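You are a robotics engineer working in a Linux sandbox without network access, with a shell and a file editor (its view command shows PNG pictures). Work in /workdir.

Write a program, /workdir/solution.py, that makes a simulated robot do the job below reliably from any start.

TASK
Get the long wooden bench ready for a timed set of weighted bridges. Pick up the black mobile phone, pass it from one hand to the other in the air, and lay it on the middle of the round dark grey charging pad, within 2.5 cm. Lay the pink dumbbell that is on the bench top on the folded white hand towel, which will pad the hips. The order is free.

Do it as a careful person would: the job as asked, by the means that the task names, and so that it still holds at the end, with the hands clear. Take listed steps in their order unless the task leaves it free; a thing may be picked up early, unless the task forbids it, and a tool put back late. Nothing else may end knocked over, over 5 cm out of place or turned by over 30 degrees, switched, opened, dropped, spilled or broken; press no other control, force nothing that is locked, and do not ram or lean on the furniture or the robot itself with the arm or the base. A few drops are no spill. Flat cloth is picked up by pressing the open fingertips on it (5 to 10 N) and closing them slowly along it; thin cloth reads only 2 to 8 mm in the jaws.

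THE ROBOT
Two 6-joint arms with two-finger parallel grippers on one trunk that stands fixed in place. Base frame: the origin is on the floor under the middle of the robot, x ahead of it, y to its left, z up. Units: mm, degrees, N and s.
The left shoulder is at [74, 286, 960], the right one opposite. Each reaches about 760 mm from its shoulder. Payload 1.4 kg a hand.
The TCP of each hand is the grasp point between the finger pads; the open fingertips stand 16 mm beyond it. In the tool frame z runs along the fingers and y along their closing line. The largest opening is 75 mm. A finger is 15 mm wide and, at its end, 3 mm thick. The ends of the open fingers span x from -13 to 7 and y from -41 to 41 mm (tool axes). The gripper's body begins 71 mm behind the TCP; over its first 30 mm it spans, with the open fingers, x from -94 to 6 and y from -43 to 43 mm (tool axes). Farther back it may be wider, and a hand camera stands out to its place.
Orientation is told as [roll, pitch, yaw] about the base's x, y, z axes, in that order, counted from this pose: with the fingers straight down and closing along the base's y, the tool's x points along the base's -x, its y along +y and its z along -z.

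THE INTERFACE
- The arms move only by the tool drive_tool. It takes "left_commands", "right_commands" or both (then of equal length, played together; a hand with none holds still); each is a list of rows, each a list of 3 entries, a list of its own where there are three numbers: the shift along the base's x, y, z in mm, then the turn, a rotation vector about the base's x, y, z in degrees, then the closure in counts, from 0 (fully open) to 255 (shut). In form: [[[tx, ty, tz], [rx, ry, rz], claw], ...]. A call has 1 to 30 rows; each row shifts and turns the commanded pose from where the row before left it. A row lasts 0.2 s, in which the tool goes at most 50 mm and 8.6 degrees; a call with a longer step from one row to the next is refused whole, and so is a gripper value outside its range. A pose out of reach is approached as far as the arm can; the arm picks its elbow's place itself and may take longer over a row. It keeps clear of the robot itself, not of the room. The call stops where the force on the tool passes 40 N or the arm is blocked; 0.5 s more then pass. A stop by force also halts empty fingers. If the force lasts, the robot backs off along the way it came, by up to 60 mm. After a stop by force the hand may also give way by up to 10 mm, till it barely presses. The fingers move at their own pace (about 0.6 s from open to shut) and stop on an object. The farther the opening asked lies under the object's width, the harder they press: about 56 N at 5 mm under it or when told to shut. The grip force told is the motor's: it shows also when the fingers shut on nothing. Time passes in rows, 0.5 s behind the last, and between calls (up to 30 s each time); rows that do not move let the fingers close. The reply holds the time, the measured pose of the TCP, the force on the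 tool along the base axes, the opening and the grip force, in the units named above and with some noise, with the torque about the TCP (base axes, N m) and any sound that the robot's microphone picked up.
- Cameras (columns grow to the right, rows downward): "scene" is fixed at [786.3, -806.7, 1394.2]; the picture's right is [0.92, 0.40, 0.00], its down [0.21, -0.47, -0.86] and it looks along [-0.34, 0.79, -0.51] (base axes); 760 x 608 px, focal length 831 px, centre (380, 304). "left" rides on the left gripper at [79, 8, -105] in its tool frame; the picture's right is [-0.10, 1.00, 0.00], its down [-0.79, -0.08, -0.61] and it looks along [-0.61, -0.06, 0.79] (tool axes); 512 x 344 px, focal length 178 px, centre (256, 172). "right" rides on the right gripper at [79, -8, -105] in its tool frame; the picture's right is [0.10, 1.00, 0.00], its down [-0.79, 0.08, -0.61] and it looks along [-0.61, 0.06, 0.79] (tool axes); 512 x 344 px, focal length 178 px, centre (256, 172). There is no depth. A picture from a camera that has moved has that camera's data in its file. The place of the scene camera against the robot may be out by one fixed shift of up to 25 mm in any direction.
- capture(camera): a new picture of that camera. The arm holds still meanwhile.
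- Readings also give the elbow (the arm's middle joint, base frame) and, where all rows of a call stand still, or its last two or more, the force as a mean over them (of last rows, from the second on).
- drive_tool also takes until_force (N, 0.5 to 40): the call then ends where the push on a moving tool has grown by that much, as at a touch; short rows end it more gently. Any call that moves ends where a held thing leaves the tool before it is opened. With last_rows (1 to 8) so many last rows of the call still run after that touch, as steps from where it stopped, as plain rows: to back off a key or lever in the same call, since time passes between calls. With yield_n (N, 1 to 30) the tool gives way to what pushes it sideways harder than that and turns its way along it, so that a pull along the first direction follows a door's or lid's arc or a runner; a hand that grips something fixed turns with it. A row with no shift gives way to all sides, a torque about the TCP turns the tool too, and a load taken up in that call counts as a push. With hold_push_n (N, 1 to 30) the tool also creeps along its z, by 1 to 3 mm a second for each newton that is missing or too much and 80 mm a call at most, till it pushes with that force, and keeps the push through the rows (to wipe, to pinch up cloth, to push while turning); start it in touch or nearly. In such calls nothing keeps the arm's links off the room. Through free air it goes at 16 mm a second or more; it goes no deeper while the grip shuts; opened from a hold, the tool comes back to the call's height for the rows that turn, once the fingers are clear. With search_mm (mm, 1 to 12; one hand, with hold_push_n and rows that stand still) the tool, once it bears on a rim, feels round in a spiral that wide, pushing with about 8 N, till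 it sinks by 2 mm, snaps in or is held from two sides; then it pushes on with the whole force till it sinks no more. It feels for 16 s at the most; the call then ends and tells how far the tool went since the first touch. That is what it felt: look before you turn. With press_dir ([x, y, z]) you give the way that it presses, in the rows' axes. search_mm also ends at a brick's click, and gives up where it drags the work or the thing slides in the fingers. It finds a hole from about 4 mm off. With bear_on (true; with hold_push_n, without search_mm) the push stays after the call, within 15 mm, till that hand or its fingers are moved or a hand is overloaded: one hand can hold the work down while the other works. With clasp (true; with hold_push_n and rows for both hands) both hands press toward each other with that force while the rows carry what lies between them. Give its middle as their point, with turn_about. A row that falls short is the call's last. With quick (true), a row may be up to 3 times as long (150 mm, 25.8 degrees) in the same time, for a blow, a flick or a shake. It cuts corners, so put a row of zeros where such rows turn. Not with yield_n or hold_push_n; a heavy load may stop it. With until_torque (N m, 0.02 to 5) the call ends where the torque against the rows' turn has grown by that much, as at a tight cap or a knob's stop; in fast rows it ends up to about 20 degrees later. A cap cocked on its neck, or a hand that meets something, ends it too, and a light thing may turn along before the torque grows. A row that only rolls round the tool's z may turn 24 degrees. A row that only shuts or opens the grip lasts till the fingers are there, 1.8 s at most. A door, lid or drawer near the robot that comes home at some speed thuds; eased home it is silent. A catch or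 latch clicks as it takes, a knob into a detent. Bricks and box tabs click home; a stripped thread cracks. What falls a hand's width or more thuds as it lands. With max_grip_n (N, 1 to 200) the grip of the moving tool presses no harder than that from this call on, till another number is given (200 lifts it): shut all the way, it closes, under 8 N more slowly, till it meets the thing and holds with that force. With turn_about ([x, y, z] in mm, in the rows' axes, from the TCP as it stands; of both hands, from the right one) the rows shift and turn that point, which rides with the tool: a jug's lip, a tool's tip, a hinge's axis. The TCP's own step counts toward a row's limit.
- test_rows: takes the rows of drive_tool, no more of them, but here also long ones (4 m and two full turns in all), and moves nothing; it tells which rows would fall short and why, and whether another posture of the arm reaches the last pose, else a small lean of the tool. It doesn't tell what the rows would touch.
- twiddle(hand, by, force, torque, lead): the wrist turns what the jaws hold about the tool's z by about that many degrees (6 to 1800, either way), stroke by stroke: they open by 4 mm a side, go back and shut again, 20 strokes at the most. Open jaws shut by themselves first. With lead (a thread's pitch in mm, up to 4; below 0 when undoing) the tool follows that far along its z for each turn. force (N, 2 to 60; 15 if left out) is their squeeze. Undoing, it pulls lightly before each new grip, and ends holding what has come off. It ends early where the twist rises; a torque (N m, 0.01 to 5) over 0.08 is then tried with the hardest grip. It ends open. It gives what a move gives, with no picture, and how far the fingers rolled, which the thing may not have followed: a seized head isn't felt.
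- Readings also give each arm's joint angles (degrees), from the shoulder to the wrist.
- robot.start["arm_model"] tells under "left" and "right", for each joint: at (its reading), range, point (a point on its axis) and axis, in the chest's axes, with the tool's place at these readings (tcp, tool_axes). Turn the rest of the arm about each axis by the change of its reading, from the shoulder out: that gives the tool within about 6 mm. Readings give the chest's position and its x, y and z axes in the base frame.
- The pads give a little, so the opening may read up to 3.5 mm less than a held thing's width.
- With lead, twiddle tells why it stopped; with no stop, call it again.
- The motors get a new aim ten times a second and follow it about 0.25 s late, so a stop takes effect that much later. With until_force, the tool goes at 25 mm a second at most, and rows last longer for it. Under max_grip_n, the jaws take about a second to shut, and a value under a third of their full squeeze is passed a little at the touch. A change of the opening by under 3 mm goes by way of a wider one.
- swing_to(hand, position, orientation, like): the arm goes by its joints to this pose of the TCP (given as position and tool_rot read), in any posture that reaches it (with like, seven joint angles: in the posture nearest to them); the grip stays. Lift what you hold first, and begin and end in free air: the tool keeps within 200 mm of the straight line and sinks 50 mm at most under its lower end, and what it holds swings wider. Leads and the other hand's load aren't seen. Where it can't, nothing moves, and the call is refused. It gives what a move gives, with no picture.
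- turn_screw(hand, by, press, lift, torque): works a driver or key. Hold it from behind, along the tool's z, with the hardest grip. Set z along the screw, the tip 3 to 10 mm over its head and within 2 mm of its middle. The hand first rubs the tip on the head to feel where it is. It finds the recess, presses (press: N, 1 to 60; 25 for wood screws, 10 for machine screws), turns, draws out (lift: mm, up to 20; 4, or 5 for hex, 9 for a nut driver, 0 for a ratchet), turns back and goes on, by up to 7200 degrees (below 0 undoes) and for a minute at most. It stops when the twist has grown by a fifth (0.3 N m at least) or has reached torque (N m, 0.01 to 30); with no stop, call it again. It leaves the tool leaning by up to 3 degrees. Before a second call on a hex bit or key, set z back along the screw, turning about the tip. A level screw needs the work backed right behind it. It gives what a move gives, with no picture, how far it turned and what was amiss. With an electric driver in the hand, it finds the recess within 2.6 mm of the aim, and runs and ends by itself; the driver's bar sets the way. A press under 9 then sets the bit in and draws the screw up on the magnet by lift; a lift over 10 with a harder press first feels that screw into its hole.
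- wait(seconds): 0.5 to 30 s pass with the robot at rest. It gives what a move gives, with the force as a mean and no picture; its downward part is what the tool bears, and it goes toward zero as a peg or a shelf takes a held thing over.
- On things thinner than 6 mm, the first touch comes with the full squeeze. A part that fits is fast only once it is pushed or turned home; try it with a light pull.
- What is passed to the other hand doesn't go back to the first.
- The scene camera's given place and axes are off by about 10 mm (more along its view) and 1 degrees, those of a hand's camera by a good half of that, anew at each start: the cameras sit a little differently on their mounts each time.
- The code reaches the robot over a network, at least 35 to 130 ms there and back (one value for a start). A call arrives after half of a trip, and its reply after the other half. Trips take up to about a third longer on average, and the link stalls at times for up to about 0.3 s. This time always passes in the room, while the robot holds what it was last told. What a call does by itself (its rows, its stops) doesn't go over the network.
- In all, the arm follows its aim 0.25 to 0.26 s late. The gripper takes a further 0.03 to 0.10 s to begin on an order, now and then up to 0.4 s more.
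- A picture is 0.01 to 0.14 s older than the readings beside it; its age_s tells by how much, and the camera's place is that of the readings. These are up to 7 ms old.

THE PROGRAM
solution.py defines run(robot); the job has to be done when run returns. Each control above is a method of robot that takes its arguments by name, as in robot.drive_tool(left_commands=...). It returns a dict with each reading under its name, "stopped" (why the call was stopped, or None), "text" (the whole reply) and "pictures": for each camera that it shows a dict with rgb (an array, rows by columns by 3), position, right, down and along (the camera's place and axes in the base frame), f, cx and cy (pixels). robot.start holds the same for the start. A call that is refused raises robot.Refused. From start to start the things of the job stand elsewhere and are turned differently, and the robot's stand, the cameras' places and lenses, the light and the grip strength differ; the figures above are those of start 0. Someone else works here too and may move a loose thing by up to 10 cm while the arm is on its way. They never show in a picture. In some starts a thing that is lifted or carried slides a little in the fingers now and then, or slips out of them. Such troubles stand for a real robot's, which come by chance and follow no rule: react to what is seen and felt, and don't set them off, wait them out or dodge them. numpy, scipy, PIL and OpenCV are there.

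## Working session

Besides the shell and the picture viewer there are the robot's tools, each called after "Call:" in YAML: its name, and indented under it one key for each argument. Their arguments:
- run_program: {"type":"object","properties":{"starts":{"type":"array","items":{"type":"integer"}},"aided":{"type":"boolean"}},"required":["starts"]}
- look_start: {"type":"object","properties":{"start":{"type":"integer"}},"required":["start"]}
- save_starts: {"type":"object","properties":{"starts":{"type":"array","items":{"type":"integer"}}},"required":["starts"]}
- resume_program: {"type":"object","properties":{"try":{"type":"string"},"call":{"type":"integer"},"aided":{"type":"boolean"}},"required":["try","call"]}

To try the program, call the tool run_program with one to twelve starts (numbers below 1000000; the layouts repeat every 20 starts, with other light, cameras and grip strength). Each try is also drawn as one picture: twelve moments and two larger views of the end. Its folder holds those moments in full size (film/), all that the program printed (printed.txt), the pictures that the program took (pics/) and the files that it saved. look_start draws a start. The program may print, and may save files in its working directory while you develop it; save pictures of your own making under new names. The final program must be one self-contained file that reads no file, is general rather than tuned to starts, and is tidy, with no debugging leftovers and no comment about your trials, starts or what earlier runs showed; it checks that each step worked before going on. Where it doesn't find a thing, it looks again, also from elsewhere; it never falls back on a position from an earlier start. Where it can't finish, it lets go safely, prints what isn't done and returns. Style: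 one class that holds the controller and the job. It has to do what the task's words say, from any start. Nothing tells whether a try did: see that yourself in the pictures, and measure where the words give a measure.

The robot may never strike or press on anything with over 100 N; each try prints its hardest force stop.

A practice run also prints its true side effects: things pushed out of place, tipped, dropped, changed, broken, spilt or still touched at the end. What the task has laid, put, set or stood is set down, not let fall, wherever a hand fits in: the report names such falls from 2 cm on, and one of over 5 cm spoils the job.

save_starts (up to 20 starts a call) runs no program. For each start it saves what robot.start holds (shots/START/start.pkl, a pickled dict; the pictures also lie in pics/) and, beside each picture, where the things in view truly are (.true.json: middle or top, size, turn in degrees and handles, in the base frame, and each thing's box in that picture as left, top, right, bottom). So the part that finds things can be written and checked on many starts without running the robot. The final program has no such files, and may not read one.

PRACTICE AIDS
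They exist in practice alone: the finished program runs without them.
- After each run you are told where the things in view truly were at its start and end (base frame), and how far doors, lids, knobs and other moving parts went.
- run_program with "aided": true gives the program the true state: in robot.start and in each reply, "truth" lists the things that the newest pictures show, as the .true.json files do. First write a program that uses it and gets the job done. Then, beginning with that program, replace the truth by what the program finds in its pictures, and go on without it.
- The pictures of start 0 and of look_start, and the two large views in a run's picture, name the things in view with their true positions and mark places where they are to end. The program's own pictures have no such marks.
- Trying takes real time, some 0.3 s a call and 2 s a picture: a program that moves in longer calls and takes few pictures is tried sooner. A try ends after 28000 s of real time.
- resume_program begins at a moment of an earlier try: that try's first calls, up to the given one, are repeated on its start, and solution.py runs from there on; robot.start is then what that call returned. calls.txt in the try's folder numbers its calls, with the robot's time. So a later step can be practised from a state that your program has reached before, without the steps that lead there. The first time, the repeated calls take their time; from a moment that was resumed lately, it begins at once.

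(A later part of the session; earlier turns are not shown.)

View /workdir/out/h.jpg

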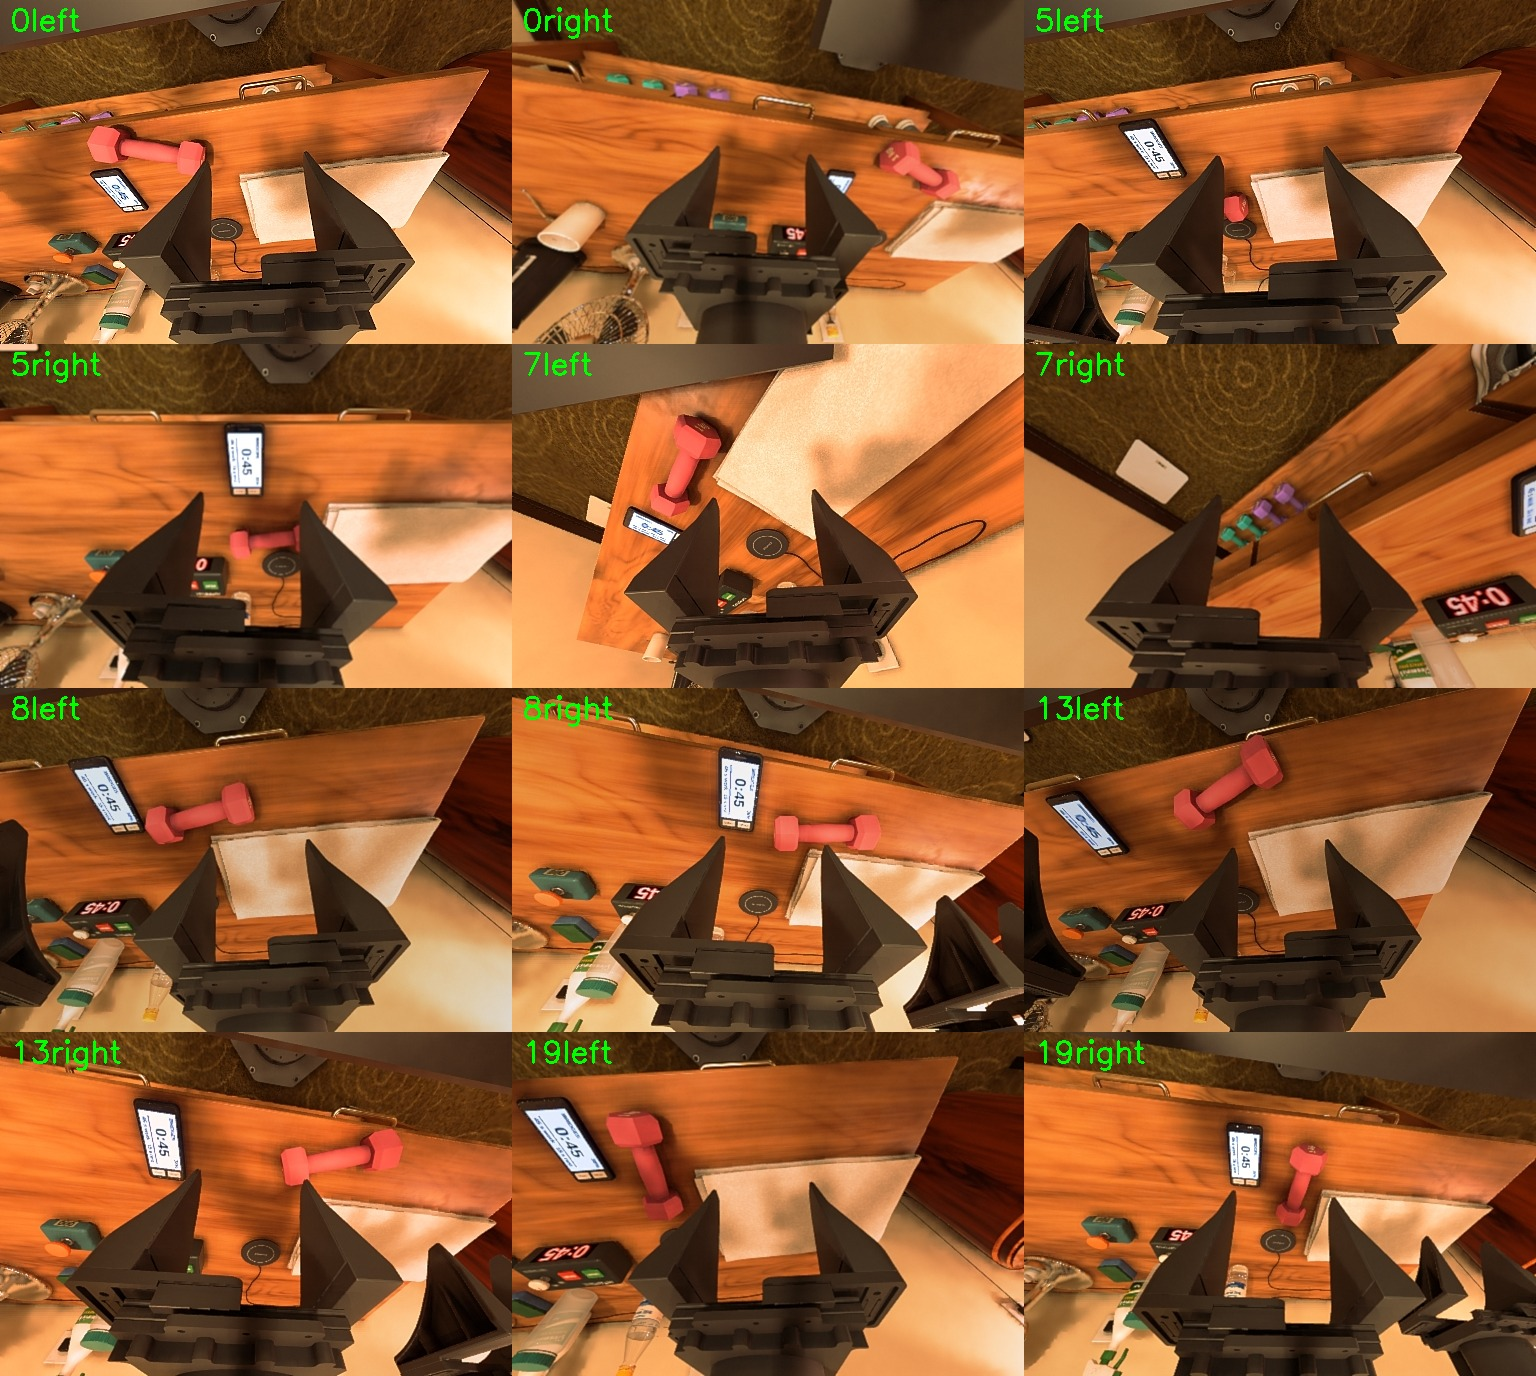

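View /workdir/out/g.jpg

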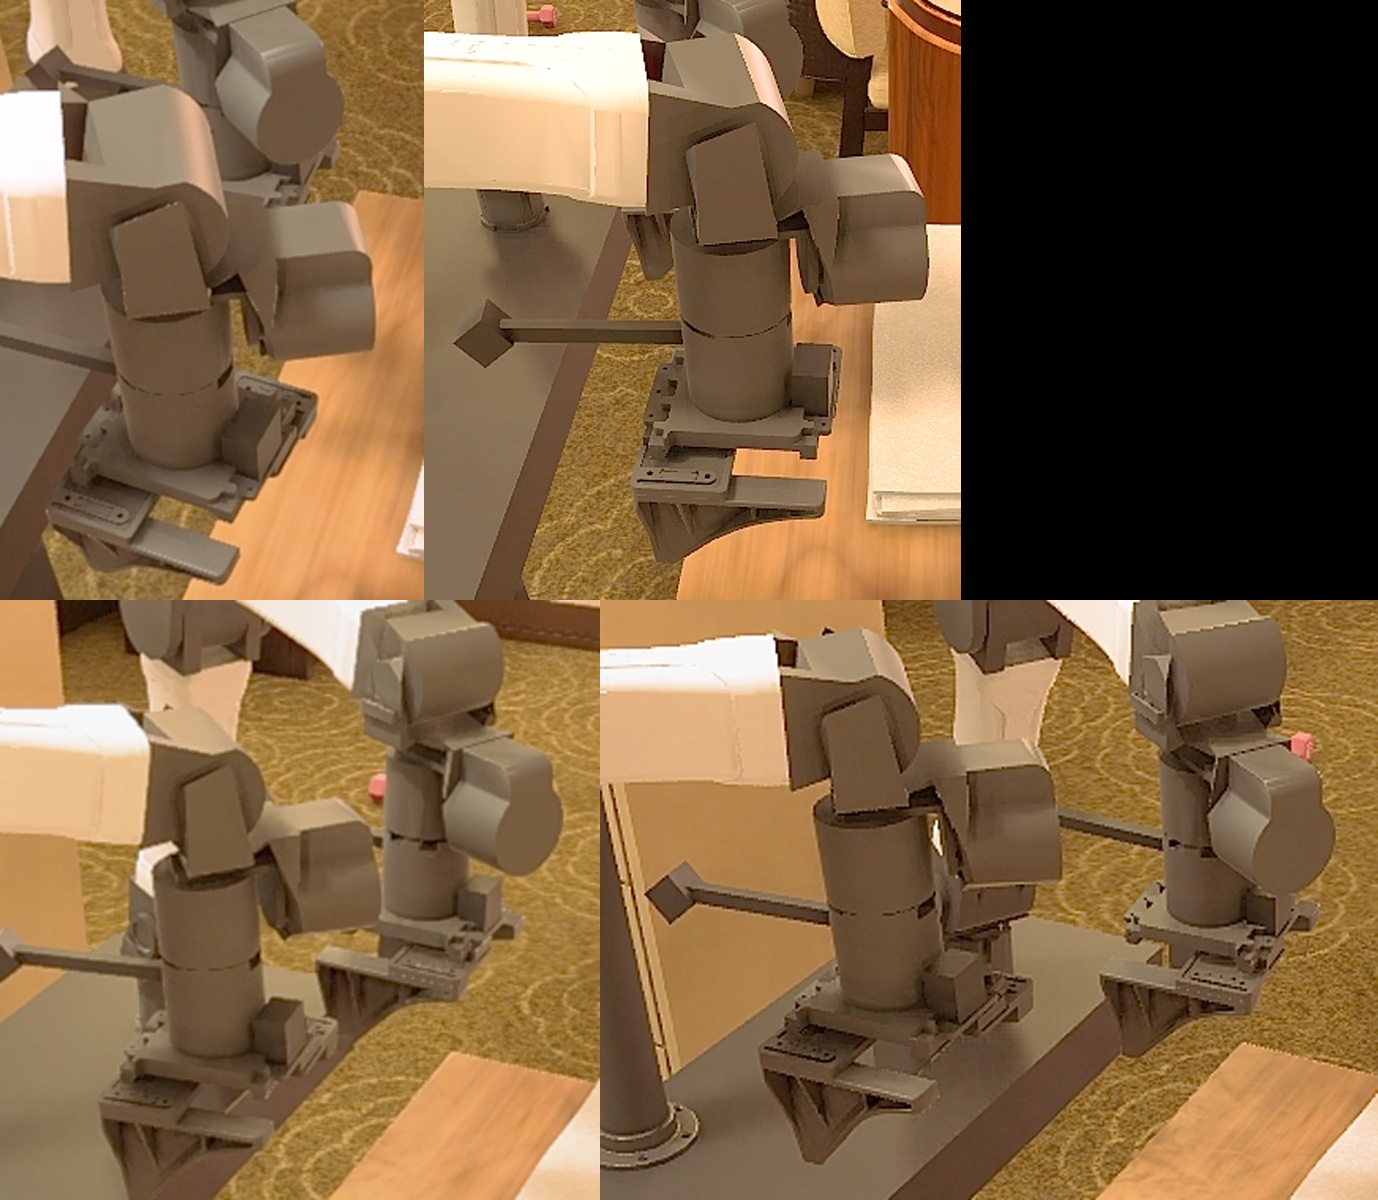

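```bash
cd /workdir; cat > dev/kin.py <<'E'
import pickle, numpy as np
from scipy.spatial.transform import Rotation as Rot
DOWN=np.diag([-1.,1.,-1.])
def rpy(r): return Rot.from_euler('xyz',r,degrees=True).as_matrix()@DOWN
def rv(axis,deg): return Rot.from_rotvec(np.radians(deg)*np.asarray(axis,float)).as_matrix()
def fk(m,q,pts=False):
    R=np.eye(3);t=np.zeros(3);P=[];A=[]
    for i in range(7):
        a=np.array(m['axis'][i]);p=np.array(m['point'][i])
        P.append(R@p+t);A.append(R@a)
        if np.linalg.norm(a)<.5: continue
        Ri=rv(a/np.linalg.norm(a),q[i]-m['at'][i])
        t=R@(p-Ri@p)+t;R=R@Ri
    out=(R@np.array(m['tcp'])+t+[0,0,960], R@np.array(m['tool_axes']).T)
    return out+((np.array(P)+[0,0,960],np.array(A)),) if pts else out
if __name__=='__main__':
    np.set_printoptions(precision=2,suppress=True)
    for s in [0,1,7,8]:
        d=pickle.load(open(f'shots/{s}/start.pkl','rb'))
        for h in ['left','right']:
            m=d['arm_model'][h]
            p,R,(P,A)=fk(m,[0,0,0,90,0,90,0],True)
            print(s,h,m['at'],'\n',p,R.ravel(),'\n',P.ravel(),'\n',A.ravel())
            print('   check',np.abs(fk(m,m['at'])[1]-rpy(d[h+'_tool_rot'])).max())
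E
python3 dev/kin.py
```

```text
0 left [43.94, 16.79, 0.0, 81.45, 81.3, 90.32, 43.78] 
 [ 565.29  299.99 1239.97] [-0.  0.  1. -0.  1. -0. -1.  0. -0.] 
 [  60.    300.    919.1    80.01  299.98  960.     80.01  299.98  960.
   80.01  299.99 1223.95  325.    300.01 1283.98  399.02  300.04 1323.49
  434.3   300.01 1284.03] 
 [ 0.  0. -1. -0.  1.  0.  0.  0.  0. -0.  1.  0. -0.  1. -0. -0. -0.  1.
 -1.  0.  0.]
   check 0.0008717841162457912
0 right [-39.7, 4.09, 0.0, 97.1, 78.34, 90.48, -39.62] 
 [ 565.34 -300.09 1239.97] [ 0.  0.  1.  0.  1. -0. -1.  0.  0.] 
 [  60.   -300.    919.1    80.02 -300.01  960.     80.02 -300.01  960.
   80.02 -299.98 1223.97  325.06 -300.   1283.97  398.99 -300.02 1323.41
  434.37 -300.06 1283.89] 
 [ 0.  0.  1.  0.  1.  0.  0.  0.  0.  0.  1. -0.  0.  1. -0.  0.  0. -1.
  1. -0.  0.]
   check 0.000745328365898309
1 left [42.98, 14.68, 0.0, 84.1, 80.78, 89.64, 42.89] 
 [ 565.36  300.04 1240.04] [ 0. -0.  1. -0.  1.  0. -1. -0.  0.] 
 [  60.    300.    919.1    80.02  299.93  960.     80.02  299.93  960.
   80.05  299.97 1224.03  325.01  299.96 1284.02  399.02  300.03 1323.57
  434.31  300.01 1284.02] 
 [ 0.  0. -1. -0.  1.  0.  0.  0.  0. -0.  1. -0. -0.  1. -0. -0. -0.  1.
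 -1. -0. -0.]
   check 0.0006748141708918642
1 right [-37.57, 4.4, 0.0, 96.72, 78.59, 90.76, -37.49] 
 [ 565.3  -299.97 1239.92] [-0. -0.  1.  0.  1.  0. -1.  0. -0.] 
 [  60.   -300.    919.1    80.04 -299.98  960.     80.04 -299.98  960.
   79.97 -299.97 1223.97  325.   -300.03 1283.96  399.   -300.02 1323.45
  434.31 -299.99 1283.99] 
 [ 0.  0.  1. -0.  1.  0.  0.  0.  0. -0.  1.  0. -0.  1.  0. -0. -0. -1.
  1.  0. -0.]
   check 0.0006093485847762682
7 left [-13.99, -7.78, 0.0, 108.41, 79.4, 90.38, -14.52] 
 [ 565.38  300.09 1240.14] [ 0. -0.  1.  0.  1.  0. -1. -0.  0.] 
 [  60.    300.    919.1    79.98  299.97  960.     79.98  299.97  960.
   79.98  300.01 1224.03  324.98  300.02 1284.06  399.06  299.98 1323.56
  434.28  300.01 1284.07] 
 [ 0.  0. -1. -0.  1.  0.  0.  0.  0. -0.  1. -0. -0.  1.  0. -0. -0.  1.
 -1. -0. -0.]
   check 0.0005962247717418304
7 right [0.03, 26.8, 0.0, 93.39, 60.56, 89.6, -0.28] 
 [ 565.32 -299.91 1240.05] [ 0. -0.  1.  0.  1.  0. -1.  0.  0.] 
 [  60.   -300.    919.1    80.   -300.01  960.     80.   -300.01  960.
   79.99 -299.98 1223.95  325.02 -299.91 1284.01  399.01 -299.93 1323.48
  434.33 -299.95 1284.04] 
 [ 0.  0.  1. -0.  1.  0.  0.  0.  0. -0.  1. -0. -0.  1. -0.  0. -0. -1.
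  1.  0.  0.]
   check 0.0007469107215710927
8 left [27.15, 8.84, 0.0, 91.3, 79.62, 89.6, 27.04] 
 [ 565.32  300.01 1240.03] [-0.  0.  1. -0.  1. -0. -1. -0. -0.] 
 [  60.    300.    919.1    79.99  300.03  960.     79.99  300.03  960.
   80.02  299.95 1224.04  325.04  299.93 1284.01  399.01  299.97 1323.46
  434.35  299.95 1284.01] 
 [ 0.  0. -1.  0.  1.  0.  0.  0.  0.  0.  1.  0.  0.  1.  0. -0.  0.  1.
 -1.  0.  0.]
   check 0.0006265354983739368
8 right [43.42, 15.73, 0.0, 82.95, 81.85, 90.33, 43.28] 
 [ 565.28 -299.99 1239.86] [-0.  0.  1.  0.  1. -0. -1.  0. -0.] 
 [  60.   -300.    919.1    80.02 -299.94  960.     80.02 -299.94  960.
   80.04 -299.95 1223.99  325.05 -299.95 1283.96  398.99 -300.01 1323.41
  434.36 -299.99 1283.91] 
 [ 0.  0.  1.  0.  1.  0.  0.  0.  0.  0.  1.  0.  0.  1.  0. -0.  0. -1.
  1. -0. -0.]
   check 0.0006906514152237322
```

```bash
cd /workdir; cat > dev/ik.py <<'E'
import pickle, json, numpy as np
from kin import *
def ik(hand,p,R):
    sgn=1 if hand=='left' else -1
    W=p-44*R[:,0]-166.3*R[:,2]-np.array([60,300*sgn,960.])
    az=np.arctan2(W[1],W[0]); er=np.array([np.cos(az),np.sin(az),0]); et=np.array([-np.sin(az),np.cos(az),0]); ez=np.array([0,0,1.])
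    z=R[:,2]
    q5=np.arcsin(np.clip(z@et,-1,1)); pitch=np.arctan2(-z[2],z@er)
    u=np.cos(pitch)*er-np.sin(pitch)*ez
    x0=-np.sin(pitch)*er-np.cos(pitch)*ez
    q6=np.arctan2(np.cross(x0,R[:,0])@z,x0@R[:,0])
    J=W-74*u; r=J@er-20; h=J[2]
    L=np.hypot(r,h); a,b=264,np.hypot(245,60)
    if L>a+b: return None,a+b-L
    el=np.arccos((L*L-a*a-b*b)/(2*a*b))
    q2=np.arctan2(r,h)-np.arctan2(b*np.sin(el),a+b*np.cos(el))
    q3=el+np.arctan2(60,245)
    q4=pitch-q2-(q3-np.pi/2)
    q=np.degrees([-sgn*az,q2,0,q3,q4,np.pi/2-sgn*q5,-sgn*(-q6)])
    return q,a+b-L
def tool(yaw,tilt): return rv([0,0,1],yaw)@rv([0,1,0],-tilt)@DOWN
if __name__=='__main__':
    np.set_printoptions(precision=1,suppress=True,linewidth=200)
    d=pickle.load(open('../shots/0/start.pkl','rb'))
    for h in ['left','right']:
        m=d['arm_model'][h]
        for q in [m['at'],[10,30,0,70,40,60,20]]:
            p,R=fk(m,q); print(q,ik(h,p,R))
    for s in range(20):
        t=json.load(open(f'../shots/{s}/pics/000_scene.true.json'))['things'];o={}
        for x in t:o.setdefault(x['name'],x)
        ph=np.array(o['mobile phone']['centre']);yaw=o['mobile phone']['yaw'];pad=np.array(o['charging pad']['top'])
        line=f'{s:2d} R pick '
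        for tl in [10,20,30,40]:
            R=tool(yaw,tl);p=ph-40*rv([0,0,1],yaw)[:,0]+[0,0,12]
            q,mg=ik('right',p,R); line+=f'{mg:5.0f}'+('' if q is None else f'({q[4]:3.0f},{q[6]:4.0f})')
        line+='  L place '
        yaw=np.degrees(np.arctan2(pad[1]-300,pad[0]-60))
        for tl in [25,30,35,40,45,50]:
            R=tool(yaw,tl);p=pad-45*rv([0,0,1],yaw)[:,0]+[0,0,14]
            q,mg=ik('left',p,R); line+=f'{mg:5.0f}'
        print(line)
E
cd dev; python3 ik.py
```

```text
[43.94, 16.79, 0.0, 81.45, 81.3, 90.32, 43.78] (array([ 43.9,  16.8,   0. ,  81.4,  81.3,  89.7, -43.8]), np.float64(87.42116704780591))
[10, 30, 0, 70, 40, 60, 20] (array([ 10.,  30.,   0.,  70.,  40., 120., -20.]), np.float64(60.926863164055646))
[-39.7, 4.09, 0.0, 97.1, 78.34, 90.48, -39.62] (array([-39.7,   4.1,   0. ,  97.1,  78.3,  89.5,  39.6]), np.float64(130.5208048646395))
[10, 30, 0, 70, 40, 60, 20] (array([ 10.,  30.,   0.,  70.,  40., 120., -20.]), np.float64(60.90627228114937))
 0 R pick   181( 29,  -3)  223( 14,  -3)  266( -2,  -3)  307(-19,  -3)  L place   -48  -27   -6   14   33   51
 1 R pick   168( 31, -10)  209( 16, -10)  251(  0, -11)  292(-17, -10)  L place    -7   14   34   54   74   92
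 2 R pick    62( 48, -14)  103( 30, -14)  144( 13, -14)  184( -5, -13)  L place   -48  -27   -6   14   33   51
 3 R pick   157( 33, -21)  196( 19, -22)  235(  4, -22)  273(-13, -21)  L place   -22   -1   20   40   59   77
 4 R pick   216( 26, -17)  256( 13, -18)  296( -2, -18)  335(-18, -18)  L place     2   23   43   63   83  101
 5 R pick   240( 25, -26)  277( 13, -28)  313(  1, -29)  348(-14, -30)  L place   -48  -27   -6   14   33   51
 6 R pick   289( 22, -24)  325( 11, -27)  361(  0, -29)  396(-13, -30)  L place    20   42   62   82  102  120
 7 R pick    61( 48,   0)  103( 29,   0)  146( 11,   0)  187( -7,   0)  L place   190  212  233  254  273  292
 8 R pick   247( 26, -43)  275( 17, -46)  302(  9, -49)  326( -1, -51)  L place    20   42   62   82  102  120
 9 R pick   182( 29, -11)  223( 15, -11)  264( -1, -12)  305(-18, -11)  L place   -48  -27   -6   14   33   51
10 R pick   101( 41, -21)  140( 25, -22)  179( 10, -22)  217( -7, -21)  L place   -22   -1   20   40   59   77
11 R pick   182( 29,   3)  224( 14,   3)  266( -2,   3)  308(-19,   3)  L place   -77  -56  -35  -15    4   22
12 R pick   129( 36, -12)  170( 20, -12)  211(  4, -12)  252(-13, -12)  L place   -48  -27   -6   14   33   51
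13 R pick   297( 21, -13)  336(  9, -15)  376( -3, -16)  416(-17, -17)  L place    20   42   62   82  102  120
14 R pick   158( 32, -12)  199( 17, -12)  240(  1, -12)  281(-16, -12)  L place   -48  -27   -6   14   33   51
15 R pick   233( 25, -25)  270( 13, -26)  307(  0, -27)  343(-14, -28)  L place   -22   -1   20   40   59   77
16 R pick   193( 28, -13)  234( 14, -13)  275( -1, -14)  315(-18, -14)  L place   -48  -27   -6   14   33   51
17 R pick   -84  -42   -1   39( 20,  -9)  L place   141  163  184  204  224  242
18 R pick   181( 30, -13)  221( 15, -14)  262( -0, -14)  303(-17, -14)  L place   -48  -27   -6   14   33   51
19 R pick   265( 23, -27)  301( 12, -29)  336(  1, -31)  371(-13, -32)  L place    -7   14   34   54   74   92
```

```bash
cd /workdir; sed -i 's/np.pi\/2-sgn\*q5,-sgn\*(-q6)/np.pi\/2+sgn*q5,-sgn*q6/' dev/ik.py; cat > dev/beam.py <<'E'
import pickle, numpy as np, cv2
ims=[]
def proj(c,P):
    d=np.asarray(P,float)-c['position']; z=d@c['along']
    return np.stack([c['cx']+c['f']*(d@c['right'])/z,c['cy']+c['f']*(d@c['down'])/z],-1)
for s in [0,18,6,17]:
    d=pickle.load(open(f'shots/{s}/start.pkl','rb')); c=d['pictures']['scene']
    im=(255*(c['rgb'][:,:,::-1]/255.)**0.55).astype(np.uint8)
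    for z in (893,833):
        P=[[140,420,z],[140,-420,z],[-80,-420,z],[-80,420,z]]
        cv2.polylines(im,[proj(c,P).round().astype(np.int32)],True,(0,255,0),1)
    ims.append(im)
cv2.imwrite('out/b.jpg',np.vstack([np.hstack(ims[:2]),np.hstack(ims[2:])]))
E
python3 dev/beam.py
```

```text
(no output)
```

View /workdir/out/b.jpg

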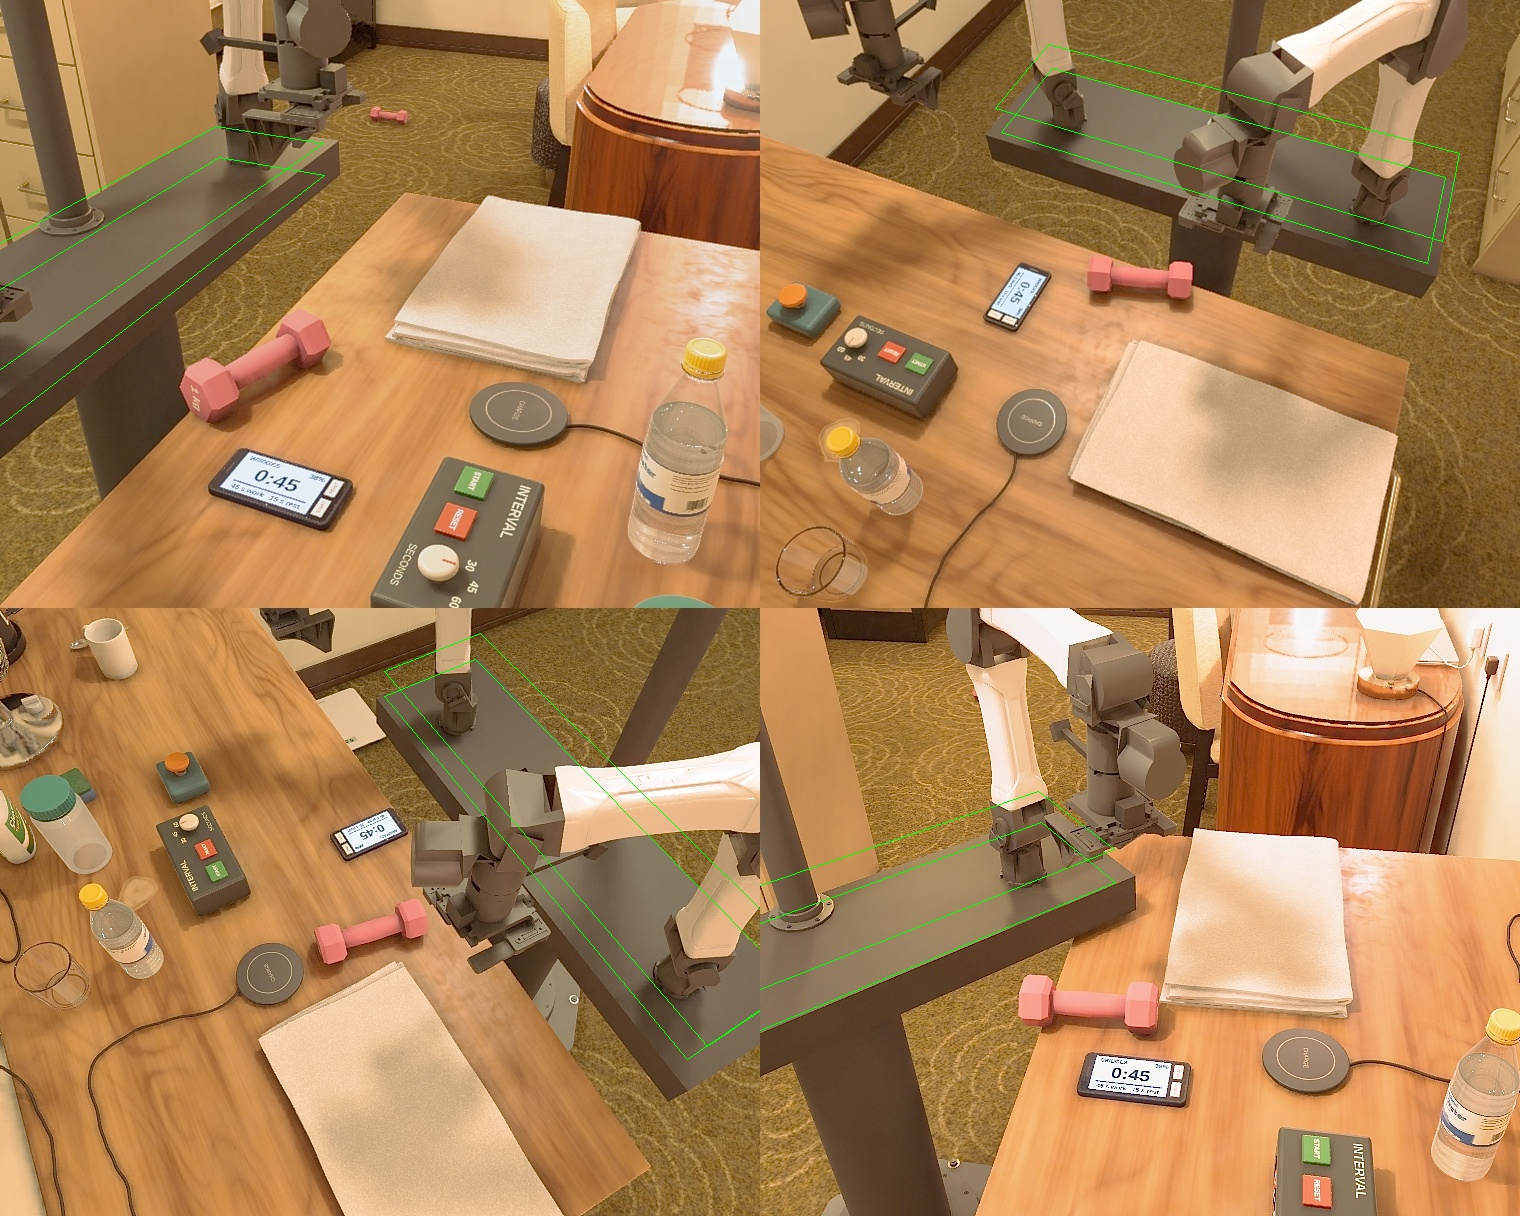

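```bash
cd /workdir; cat > dev/tri.py <<'E'
import pickle, numpy as np
def ray(c,u,v):
    d=c['along']+c['right']*(u-c['cx'])/c['f']+c['down']*(v-c['cy'])/c['f']; return d/np.linalg.norm(d)
def tri(obs):
    A=np.zeros((3,3));b=np.zeros(3)
    for s,u,v in obs:
        c=pickle.load(open(f'shots/{s}/start.pkl','rb'))['pictures']['scene'];d=ray(c,u,v);M=np.eye(3)-np.outer(d,d);A+=M;b+=M@c['position']
    return np.linalg.solve(A,b)
print(tri([(0,339,141),(18,678,268),(6,684,480),(17,376,271)]))
print(tri([(0,339,178),(18,664,297),(6,670,492),(17,375,301)]))
print(tri([(18,228,132),(6,376,96)]))
E
python3 dev/tri.py
cat > solution.py <<'E'
import numpy as np, pickle, os, sys
from scipy.spatial.transform import Rotation as Rot
DOWN=np.diag([-1.,1.,-1.])
def rpy(r): return Rot.from_euler('xyz',r,degrees=True).as_matrix()@DOWN
def rv(axis,deg): return Rot.from_rotvec(np.radians(deg)*np.asarray(axis,float)).as_matrix()
def tool(yaw,tilt): return rv([0,0,1],yaw)@rv([0,1,0],-tilt)@DOWN
def run(robot):
    np.set_printoptions(precision=1,suppress=True,linewidth=200)
    print(os.getcwd(), os.listdir('.'), os.path.exists('/workdir/dev'))
    st=robot.start
    print([k for k in st])
    cmd={h:[np.array(st[h+'_position']),rpy(st[h+'_tool_rot'])] for h in ('left','right')}
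    def go(h,p,R,claw=0,step=30,rot=6,hold=0,verbose=False,**kw):
        dp=np.array(p)-cmd[h][0]; dr=np.degrees(Rot.from_matrix(R@cmd[h][1].T).as_rotvec())
        n=max(1,int(np.ceil(max(np.linalg.norm(dp)/step,np.linalg.norm(dr)/rot))))
        rows=[[list(dp/n),list(dr/n),claw]]*n+[[[0,0,0],[0,0,0],claw]]*hold
        r=robot.drive_tool(**{h+'_commands':rows},**kw)
        cmd[h]=[np.array(p,float),R]
        e=np.degrees(Rot.from_matrix(rpy(r[h+'_tool_rot'])@R.T).as_rotvec())
        print(r['time_s'],h,'cmd',cmd[h][0],'err',np.array(r[h+'_position'])-p,e,'F',r[h+'_force'],'w',r[h+'_width'],r['stopped'],list(r['pictures']))
        if verbose: print(r['text'])
        return r
    ph=np.array([443,-282,785.])
    R=tool(0,28)
    p=ph+[-45,0,80]
    go('right',p,R,verbose=True)
    go('right',p,R); go('right',p,R,hold=3)
    r=robot.capture(camera='right'); print(r['text'])
    for d in ([0,2,0],[0,2,0],[0,2,0],[0,-2,0],[0,-2,0],[0,-2,0],[0,-2,0],[0,-2,0],[0,4,0],[2,0,0],[2,0,0],[2,0,0],[-2,0,0],[-2,0,0],[-2,0,0],[0,0,2],[0,0,2],[0,0,2],[0,0,-2],[0,0,-2],[0,0,-2]):
        p=p+d; go('right',p,R)
    p=p+[0,0,-30]; go('right',p,R); robot.capture(camera='right')
    go('right',p,R,claw=128); robot.capture(camera='right')
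    go('right',p,R,claw=255); robot.capture(camera='right')
    go('right',p,R,claw=0); 
    robot.capture(camera='scene')
    r=robot.test_rows(right_commands=[[[400,0,0],[0,0,0],0]]); print(r)
E
```

```text
[182.01199903 432.25148977 876.5103668 ]
[176.39462768 439.23643956 805.73787704]
[ 142.67930634 -447.4894922   810.76299684]
```

Call:
run_program:
  starts: [0]
  aided: true

```text
start 0: the program ran to its end; ended at 27 s after 34 calls; force stops 0; side effects: none; picture: runs/002_start0/film.png
truly, at the start (base frame, mm): mobile phone middle [443.0, -282.0, 785.0], turned 0.0 degrees; charging pad top [630.0, -80.0, 790.0], turned 0.0 degrees; dumbbell middle [335.0, -137.0, 810.0], turned -110.0 degrees; hand towel middle [560.0, 220.0, 791.0]; phone start key middle [496.0, -296.0, 790.0], slid to -0.0 (shut 0.0, open 1.0); phone reset key middle [496.0, -268.0, 790.0], slid to -0.0 (shut 0.0, open 1.0); trainer plunger middle [610.0, -530.0, 833.0], slid to -0.0 (shut 0.0, open 15.0); finger press trainer middle [610.0, -530.0, 797.0], turned 0.0 degrees; left bench drawer middle [503.0, 100.0, 649.0], slid to 0.0 (shut 0.0, open 360.0); middle bench drawer middle [503.0, -430.0, 649.0], slid to 0.0 (shut 0.0, open 360.0); timer dial middle [640.0, -370.0, 855.0], turned to -0.0 degrees (shut -45.0, open 45.0); charging pad middle [630.0, -80.0, 785.0], turned 0.0 degrees
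truly, at the end (base frame, mm): mobile phone middle [443.0, -282.0, 785.0], turned 0.0 degrees; charging pad top [630.0, -80.0, 790.0], turned 0.0 degrees; dumbbell middle [335.0, -137.0, 810.0], turned -110.0 degrees; hand towel middle [560.0, 220.0, 791.0]; phone start key middle [496.0, -296.0, 790.0], slid to -0.0 (shut 0.0, open 1.0); phone reset key middle [496.0, -268.0, 790.0], slid to -0.0 (shut 0.0, open 1.0); timer start key middle [635.0, -262.0, 844.0], slid to -0.0 (shut 0.0, open 2.0); timer reset key middle [635.0, -312.0, 844.0], slid to -0.0 (shut 0.0, open 2.0); interval timer middle [645.0, -320.0, 811.0], turned -90.0 degrees; timer dial middle [640.0, -370.0, 855.0], turned to -0.0 degrees (shut -45.0, open 45.0); middle bench drawer middle [503.0, -430.0, 649.0], slid to 0.0 (shut 0.0, open 360.0); charging pad middle [630.0, -80.0, 785.0], turned 0.0 degrees; trainer plunger middle [610.0, -530.0, 833.0], slid to -0.0 (shut 0.0, open 15.0); finger press trainer middle [610.0, -530.0, 797.0], turned 0.0 degrees; water bottle middle [800.0, -200.0, 886.0], turned -80.0 degrees; left bench drawer middle [503.0, 100.0, 649.0], slid to 0.0 (shut 0.0, open 360.0)
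truly, parts that move: phone start key slides from 0 (shut) to 1 (open) mm: -0 at the start, -0 to -0 on the way, -0 at the end; phone reset key slides from 0 (shut) to 1 (open) mm: -0 at the start, -0 to -0 on the way, -0 at the end; trainer plunger slides from 0 (shut) to 15 (open) mm: -0 at the start, -0 to -0 on the way, -0 at the end; left bench drawer slides from 0 (shut) to 360 (open) mm: 0 at the start, 0 to 0 on the way, 0 at the end; middle bench drawer slides from 0 (shut) to 360 (open) mm: 0 at the start, 0 to 0 on the way, 0 at the end; timer dial turns from -45 (shut) to 45 (open) degrees: -0 at the start, -0 to -0 on the way, -0 at the end; timer start key slides from 0 (shut) to 2 (open) mm: -0 at the start, -0 to -0 on the way, -0 at the end; timer reset key slides from 0 (shut) to 2 (open) mm: -0 at the start, -0 to -0 on the way, -0 at the end
me': 'charging pad', 'top': [630.0, -80.0, 790.0], 'size': [90.0, 90.0], 'yaw': 0.0}, {'name': 'dumbbell', 'centre': [335.0, -137.0, 810.0], 'size': [178.0, 69.0, 60.0], 'yaw': -110.0, 'tilt': 0, 'foot_top_z': [780.0, 840.0]}, {'name': 'hand towel', 'centre': [560.0, 220.0, 791.0], 'corners': [[684.0, 431.0, 789.0], [436.0, 436.0, 796.0], [434.0, 4.0, 783.0], [683.0, 8.0, 783.0]], 'top_z': 808.0}, {'name': 'phone start key', 'centre': [496.0, -296.0, 790.0], 'handles': [[496.0, -296.0, 791.0]], 'moves': 'slides', 'axis': [0.0, 0.0, -1.0], 'now': -0.0, 'shut_open': [0.0, 1.0]}, {'name': 'phone reset key', 'centre': [496.0, -268.0, 790.0], 'handles': [[496.0, -268.0, 791.0]], 'moves': 'slides', 'axis': [0.0, 0.0, -1.0], 'now': -0.0, 'shut_open': [0.0, 1.0]}, {'name': 'timer start key', 'centre': [635.0, -262.0, 844.0], 'handles': [[635.0, -262.0, 847.0]], 'moves': 'slides', 'axis': [0.0, 0.0, -1.0], 'now': -0.0, 'shut_open':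 [0.0, 2.0]}, {'name': 'timer reset key', 'centre': [635.0, -312.0, 844.0], 'handles': [[635.0, -312.0, 847.0]], 'moves': 'slides', 'axis': [0.0, 0.0, -1.0], 'now': -0.0, 'shut_open': [0.0, 2.0]}, {'name': 'interval timer', 'centre': [645.0, -320.0, 811.0], 'size': [178.0, 98.0, 62.0], 'yaw': -90.0, 'tilt': 0, 'foot_top_z': [780.0, 842.0]}, {'name': 'timer dial', 'centre': [640.0, -370.0, 855.0], 'handles': [[640.0, -370.0, 858.0]], 'moves': 'turns', 'axis': [0.0, 0.0, -1.0], 'pivot': [640.0, -370.0, 842.0], 'now': -0.0, 'shut_open': [-45.0, 45.0]}, {'name': 'middle bench drawer', 'centre': [503.0, -430.0, 649.0], 'handles': [[279.0, -430.0, 670.0]], 'moves': 'slides', 'axis': [-1.0, 0.0, 0.0], 'now': 0.0, 'shut_open': [0.0, 360.0]}, {'name': 'charging pad', 'centre': [630.0, -80.0, 785.0], 'size': [108.0, 108.0, 10.0], 'yaw': 0.0, 'tilt': 0, 'foot_top_z': [780.0, 790.0]}, {'name': 'trainer plunger', 'centre': [610.0, -530.0, 833.0], 'handles': [[610.0, -530.0, 845.0]], 'moves': 'slides', 'axis': [0.0, 0.0, -1.0], 'now': -0.0, 'shut_open': [0.0, 15.0]}, {'name': 'finger press trainer', 'centre': [610.0, -530.0, 797.0], 'size': [75.0, 95.0, 34.0], 'yaw': 0.0, 'tilt': 0, 'foot_top_z': [780.0, 814.0]}, {'name': 'water bottle', 'centre': [800.0, -200.0, 886.0], 'size': [64.0, 64.0, 213.0], 'yaw': -80.0, 'tilt': 0, 'foot_top_z': [780.0, 993.0]}, {'name': 'left bench drawer', 'centre': [503.0, 100.0, 649.0], 'handles': [[279.0, 100.0, 670.0]], 'moves': 'slides', 'axis': [-1.0, 0.0, 0.0], 'now': 0.0, 'shut_open': [0.0, 360.0]}], 'pictures': {}}
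```

```bash
cd /workdir; ls runs/002_start0 runs/002_start0/pics; cut -c1-260 runs/002_start0/printed.txt | grep -v truth; head -5 runs/002_start0/calls.txt | cut -c1-300
```

```text
runs/002_start0:
calls.txt
film
film.png
pics
printed.txt
solution.py

runs/002_start0/pics:
000_left.json
000_left.png
000_right.json
000_right.png
000_scene.json
000_scene.png
004_right.json
004_right.png
031_right.json
031_right.png
033_right.json
033_right.png
035_right.json
035_right.png
037_scene.json
037_scene.png
/workdir/runs/002_start0 ['.link', 'solution.py', 'printed.txt', 'pics'] True
['stopped', 'text', 'time_s', 'left_position', 'left_tool_rot', 'left_force', 'left_moment', 'left_width', 'left_grasp_force', 'left_joint angles', 'left_elbow', 'right_position', 'right_tool_rot', 'right_force', 'right_moment', 'right_width', 'right_grasp_for
2.6 right cmd [ 398. -282.  865.] err [ 1.9 -1.   3.4] [ 0.3 -0.3  0.2] F [-0.9, -1.0, 1.0] w 75.2 None []
time_s: 2.6
left_position: [268.2, 58.5, 996.1]
left_tool_rot: [-0.1, -0.6, -0.1]
left_force: [0.0, -1.2, -0.4]
left_moment: [0.04, -0.01, -0.02]
left_width: 75.0
left_grasp_force: 0.0
left_joint angles: [43.9, 16.8, 0.0, 81.4, 81.3, 90.3, 43.8]
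left_elbow: [130.1, 235.5, 1216.2]
right_position: [399.9, -283.0, 868.4]
right_tool_rot: [0.3, -28.3, 0.1]
right_force: [-0.9, -1.0, 1.0]
right_moment: [0.0, 0.07, 0.04]
right_width: 75.2
right_grasp_force: 0.0
right_joint angles: [3.0, 5.3, 0.0, 127.4, 19.0, 91.1, 2.6]
right_elbow: [104.2, -297.1, 1224.3]
right joints allow a turn about the tool's z of: [120.0, -120.0]
chest position: [-0.1, -0.2, 960.0]
chest axes: [[1.0, 0.0, 0.0], [0.0, 1.0, 0.0], [0.0, 0.0, 1.0]]
3.5 right cmd [ 398. -282.  865.] err [ 1.8 -0.9  3.4] [ 0.4 -0.3  0.3] F [-0.8, 0.0, 1.6] w 75.2 None []
4.9 right cmd [ 398. -282.  865.] err [ 1.7 -0.9  3.3] [ 0.4 -0.3  0.3] F [0.0, -0.9, 1.1] w 75.2 None []
taken
5.8 right cmd [ 398. -280.  865.] err [ 1.5 -1.1  2.9] [ 0.3 -0.2  0.2] F [-1.3, -1.0, 1.7] w 75.2 None []
6.7 right cmd [ 398. -278.  865.] err [ 1.4 -0.8  2.8] [ 0.3 -0.2  0.3] F [-1.2, -1.1, 1.6] w 75.2 None []
7.5 right cmd [ 398. -276.  865.] err [ 1.1 -0.3  2.6] [ 0.4 -0.2  0.3] F [-1.6, -0.2, 1.1] w 75.2 None []
8.3 right cmd [ 398. -278.  865.] err [1.2 0.7 2.7] [ 0.4 -0.2  0.2] F [0.1, 0.8, 0.2] w 75.2 None []
9.1 right cmd [ 398. -280.  865.] err [1.2 0.9 2.7] [ 0.3 -0.1  0.1] F [-0.1, 0.6, 1.1] w 75.2 None []
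10.0 right cmd [ 398. -282.  865.] err [1.4 0.3 2.4] [ 0.1 -0.1 -0.1] F [-0.6, 0.1, 0.5] w 75.2 None []
10.8 right cmd [ 398. -284.  865.] err [1.3 0.3 2.5] [ 0.1 -0.1  0. ] F [0.6, 0.5, 1.8] w 75.2 None []
11.6 right cmd [ 398. -286.  865.] err [1.4 0.3 2.6] [ 0.1 -0.1 -0.1] F [0.1, 1.3, 1.5] w 75.2 None []
12.4 right cmd [ 398. -282.  865.] err [ 1.3 -1.9  2.3] [ 0.1 -0.1  0. ] F [0.2, -1.0, 1.3] w 75.2 None []
13.2 right cmd [ 400. -282.  865.] err [-0.7 -1.7  1.7] [ 0.1 -0.   0. ] F [-2.2, -0.6, -0.3] w 75.2 None []
14.1 right cmd [ 402. -282.  865.] err [-2.5 -1.8  0.1] [0.1 0.3 0. ] F [-3.5, -1.1, -0.1] w 75.2 None []
14.9 right cmd [ 404. -282.  865.] err [-2.9 -1.3 -0.2] [0.1 0.3 0.1] F [-4.3, -1.1, -0.8] w 75.2 None []
15.7 right cmd [ 402. -282.  865.] err [-0.9 -1.2 -0.1] [0.1 0.3 0.1] F [-1.9, -1.3, 0.1] w 75.2 None []
16.5 right cmd [ 400. -282.  865.] err [ 1.  -1.1  0. ] [0.1 0.3 0.1] F [2.8, -0.4, -0.1] w 75.2 None []
17.3 right cmd [ 398. -282.  865.] err [ 1.3 -1.6 -1.2] [0.1 0.5 0.1] F [2.5, -0.2, 0.1] w 75.2 None []
18.1 right cmd [ 398. -282.  867.] err [ 1.2 -1.8 -2.2] [0.1 0.4 0.1] F [2.5, -0.6, -1.4] w 75.2 None []
18.9 right cmd [ 398. -282.  869.] err [ 0.2 -1.3 -2.7] [0.1 0.5 0.1] F [1.1, -0.6, -0.9] w 75.2 None []
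19.8 right cmd [ 398. -282.  871.] err [-1.  -0.8 -4.7] [0.1 0.8 0.1] F [-0.3, -0.4, -3.2] w 75.2 None []
20.6 right cmd [ 398. -282.  869.] err [-0.9 -1.1 -2.8] [0.1 0.8 0.1] F [-0.8, -0.1, -0.6] w 75.2 None []
21.4 right cmd [ 398. -282.  867.] err [-0.1 -1.1 -0.9] [0.1 0.6 0.1] F [1.7, -0.2, 1.2] w 75.2 None []
22.3 right cmd [ 398. -282.  865.] err [ 1.1 -0.8  1.6] [0.1 0.3 0.1] F [4.5, -0.9, 0.1] w 75.2 None []
23.1 right cmd [ 398. -282.  835.] err [ 1.2 -1.3  4.1] [ 0.1 -0.1  0. ] F [0.4, -0.4, 1.8] w 75.2 None []
24.4 right cmd [ 398. -282.  835.] err [ 1.  -0.9  3.4] [ 0.1 -0.2  0. ] F [0.8, 0.2, 1.3] w 37.1 None []
25.6 right cmd [ 398. -282.  835.] err [ 0.8 -0.8  3.1] [ 0.1 -0.2  0.1] F [0.0, -0.6, 2.2] w 0.0 None []
26.9 right cmd [ 398. -282.  835.] err [ 0.9 -1.   2.2] [ 0.  -0.2  0.1] F [-1.5, -1.7, 0.9] w 74.9 None []
{'stopped': None, 'text': 'right hand would fall short: row 1 (row 1: the arm is stretched; short by 137.0 mm and 0.0 degrees; no clear posture reaches the last pose from here)', 'right hand would fall short': 'row 1 (row 1: the arm is stretched; short by 137.
1 2.6 s drive_tool
2 3.5 s drive_tool
3 4.9 s drive_tool
4 5.0 s capture
5 5.8 s drive_tool
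```

```bash
cd /workdir; cat > dev/tile.py <<'E'
import sys, cv2, numpy as np, glob
# usage: tile.py out cols scale files...
out,cols,sc=sys.argv[1],int(sys.argv[2]),float(sys.argv[3])
ims=[]
for f in sys.argv[4:]:
    crop=None
    if '@' in f: f,c=f.split('@'); crop=[int(x) for x in c.split(',')]
    im=cv2.imread(f)
    if crop: im=im[crop[1]:crop[3],crop[0]:crop[2]]
    im=cv2.resize(im,None,fx=sc,fy=sc,interpolation=cv2.INTER_CUBIC if sc>1 else cv2.INTER_AREA)
    cv2.putText(im,f.split('/')[-1][:-4],(4,14),0,.5,(0,255,0),1); ims.append(im)
h=max(i.shape[0] for i in ims);w=max(i.shape[1] for i in ims)
ims=[np.pad(i,((0,h-i.shape[0]),(0,w-i.shape[1]),(0,0))) for i in ims]
while len(ims)%cols: ims.append(np.zeros_like(ims[0]))
cv2.imwrite(out,np.vstack([np.hstack(ims[k:k+cols]) for k in range(0,len(ims),cols)]),[1,92])
E
P=runs/002_start0/pics; python3 dev/tile.py out/t.jpg 2 1.4 $P/004_right.png $P/031_right.png $P/033_right.png $P/035_right.png; ls -la runs runs/002_start0/film
```

```text
runs:
total 12
drwxr-xr-x 3 agent agent 4096 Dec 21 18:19 .
drwxr-xr-x 8 agent agent 4096 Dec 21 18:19 ..
drwxr-xr-x 4 agent agent 4096 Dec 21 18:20 002_start0

runs/002_start0/film:
total 3408
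drwxr-xr-x 2 agent agent   4096 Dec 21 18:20 .
drwxr-xr-x 4 agent agent   4096 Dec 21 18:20 ..
-rw-r--r-- 1 agent agent 298241 Jan  1  1970 00_0s.png
-rw-r--r-- 1 agent agent 281425 Jan  1  1970 01_6s.png
-rw-r--r-- 1 agent agent 281425 Jan  1  1970 02_6s.png
-rw-r--r-- 1 agent agent 281646 Jan  1  1970 03_12s.png
-rw-r--r-- 1 agent agent 281646 Jan  1  1970 04_12s.png
-rw-r--r-- 1 agent agent 281125 Jan  1  1970 05_17s.png
-rw-r--r-- 1 agent agent 281125 Jan  1  1970 06_17s.png
-rw-r--r-- 1 agent agent 281129 Jan  1  1970 07_23s.png
-rw-r--r-- 1 agent agent 281129 Jan  1  1970 08_23s.png
-rw-r--r-- 1 agent agent 303697 Jan  1  1970 09_27s.png
-rw-r--r-- 1 agent agent 303697 Jan  1  1970 10_27s.png
-rw-r--r-- 1 agent agent 303675 Jan  1  1970 11_27s.png
```

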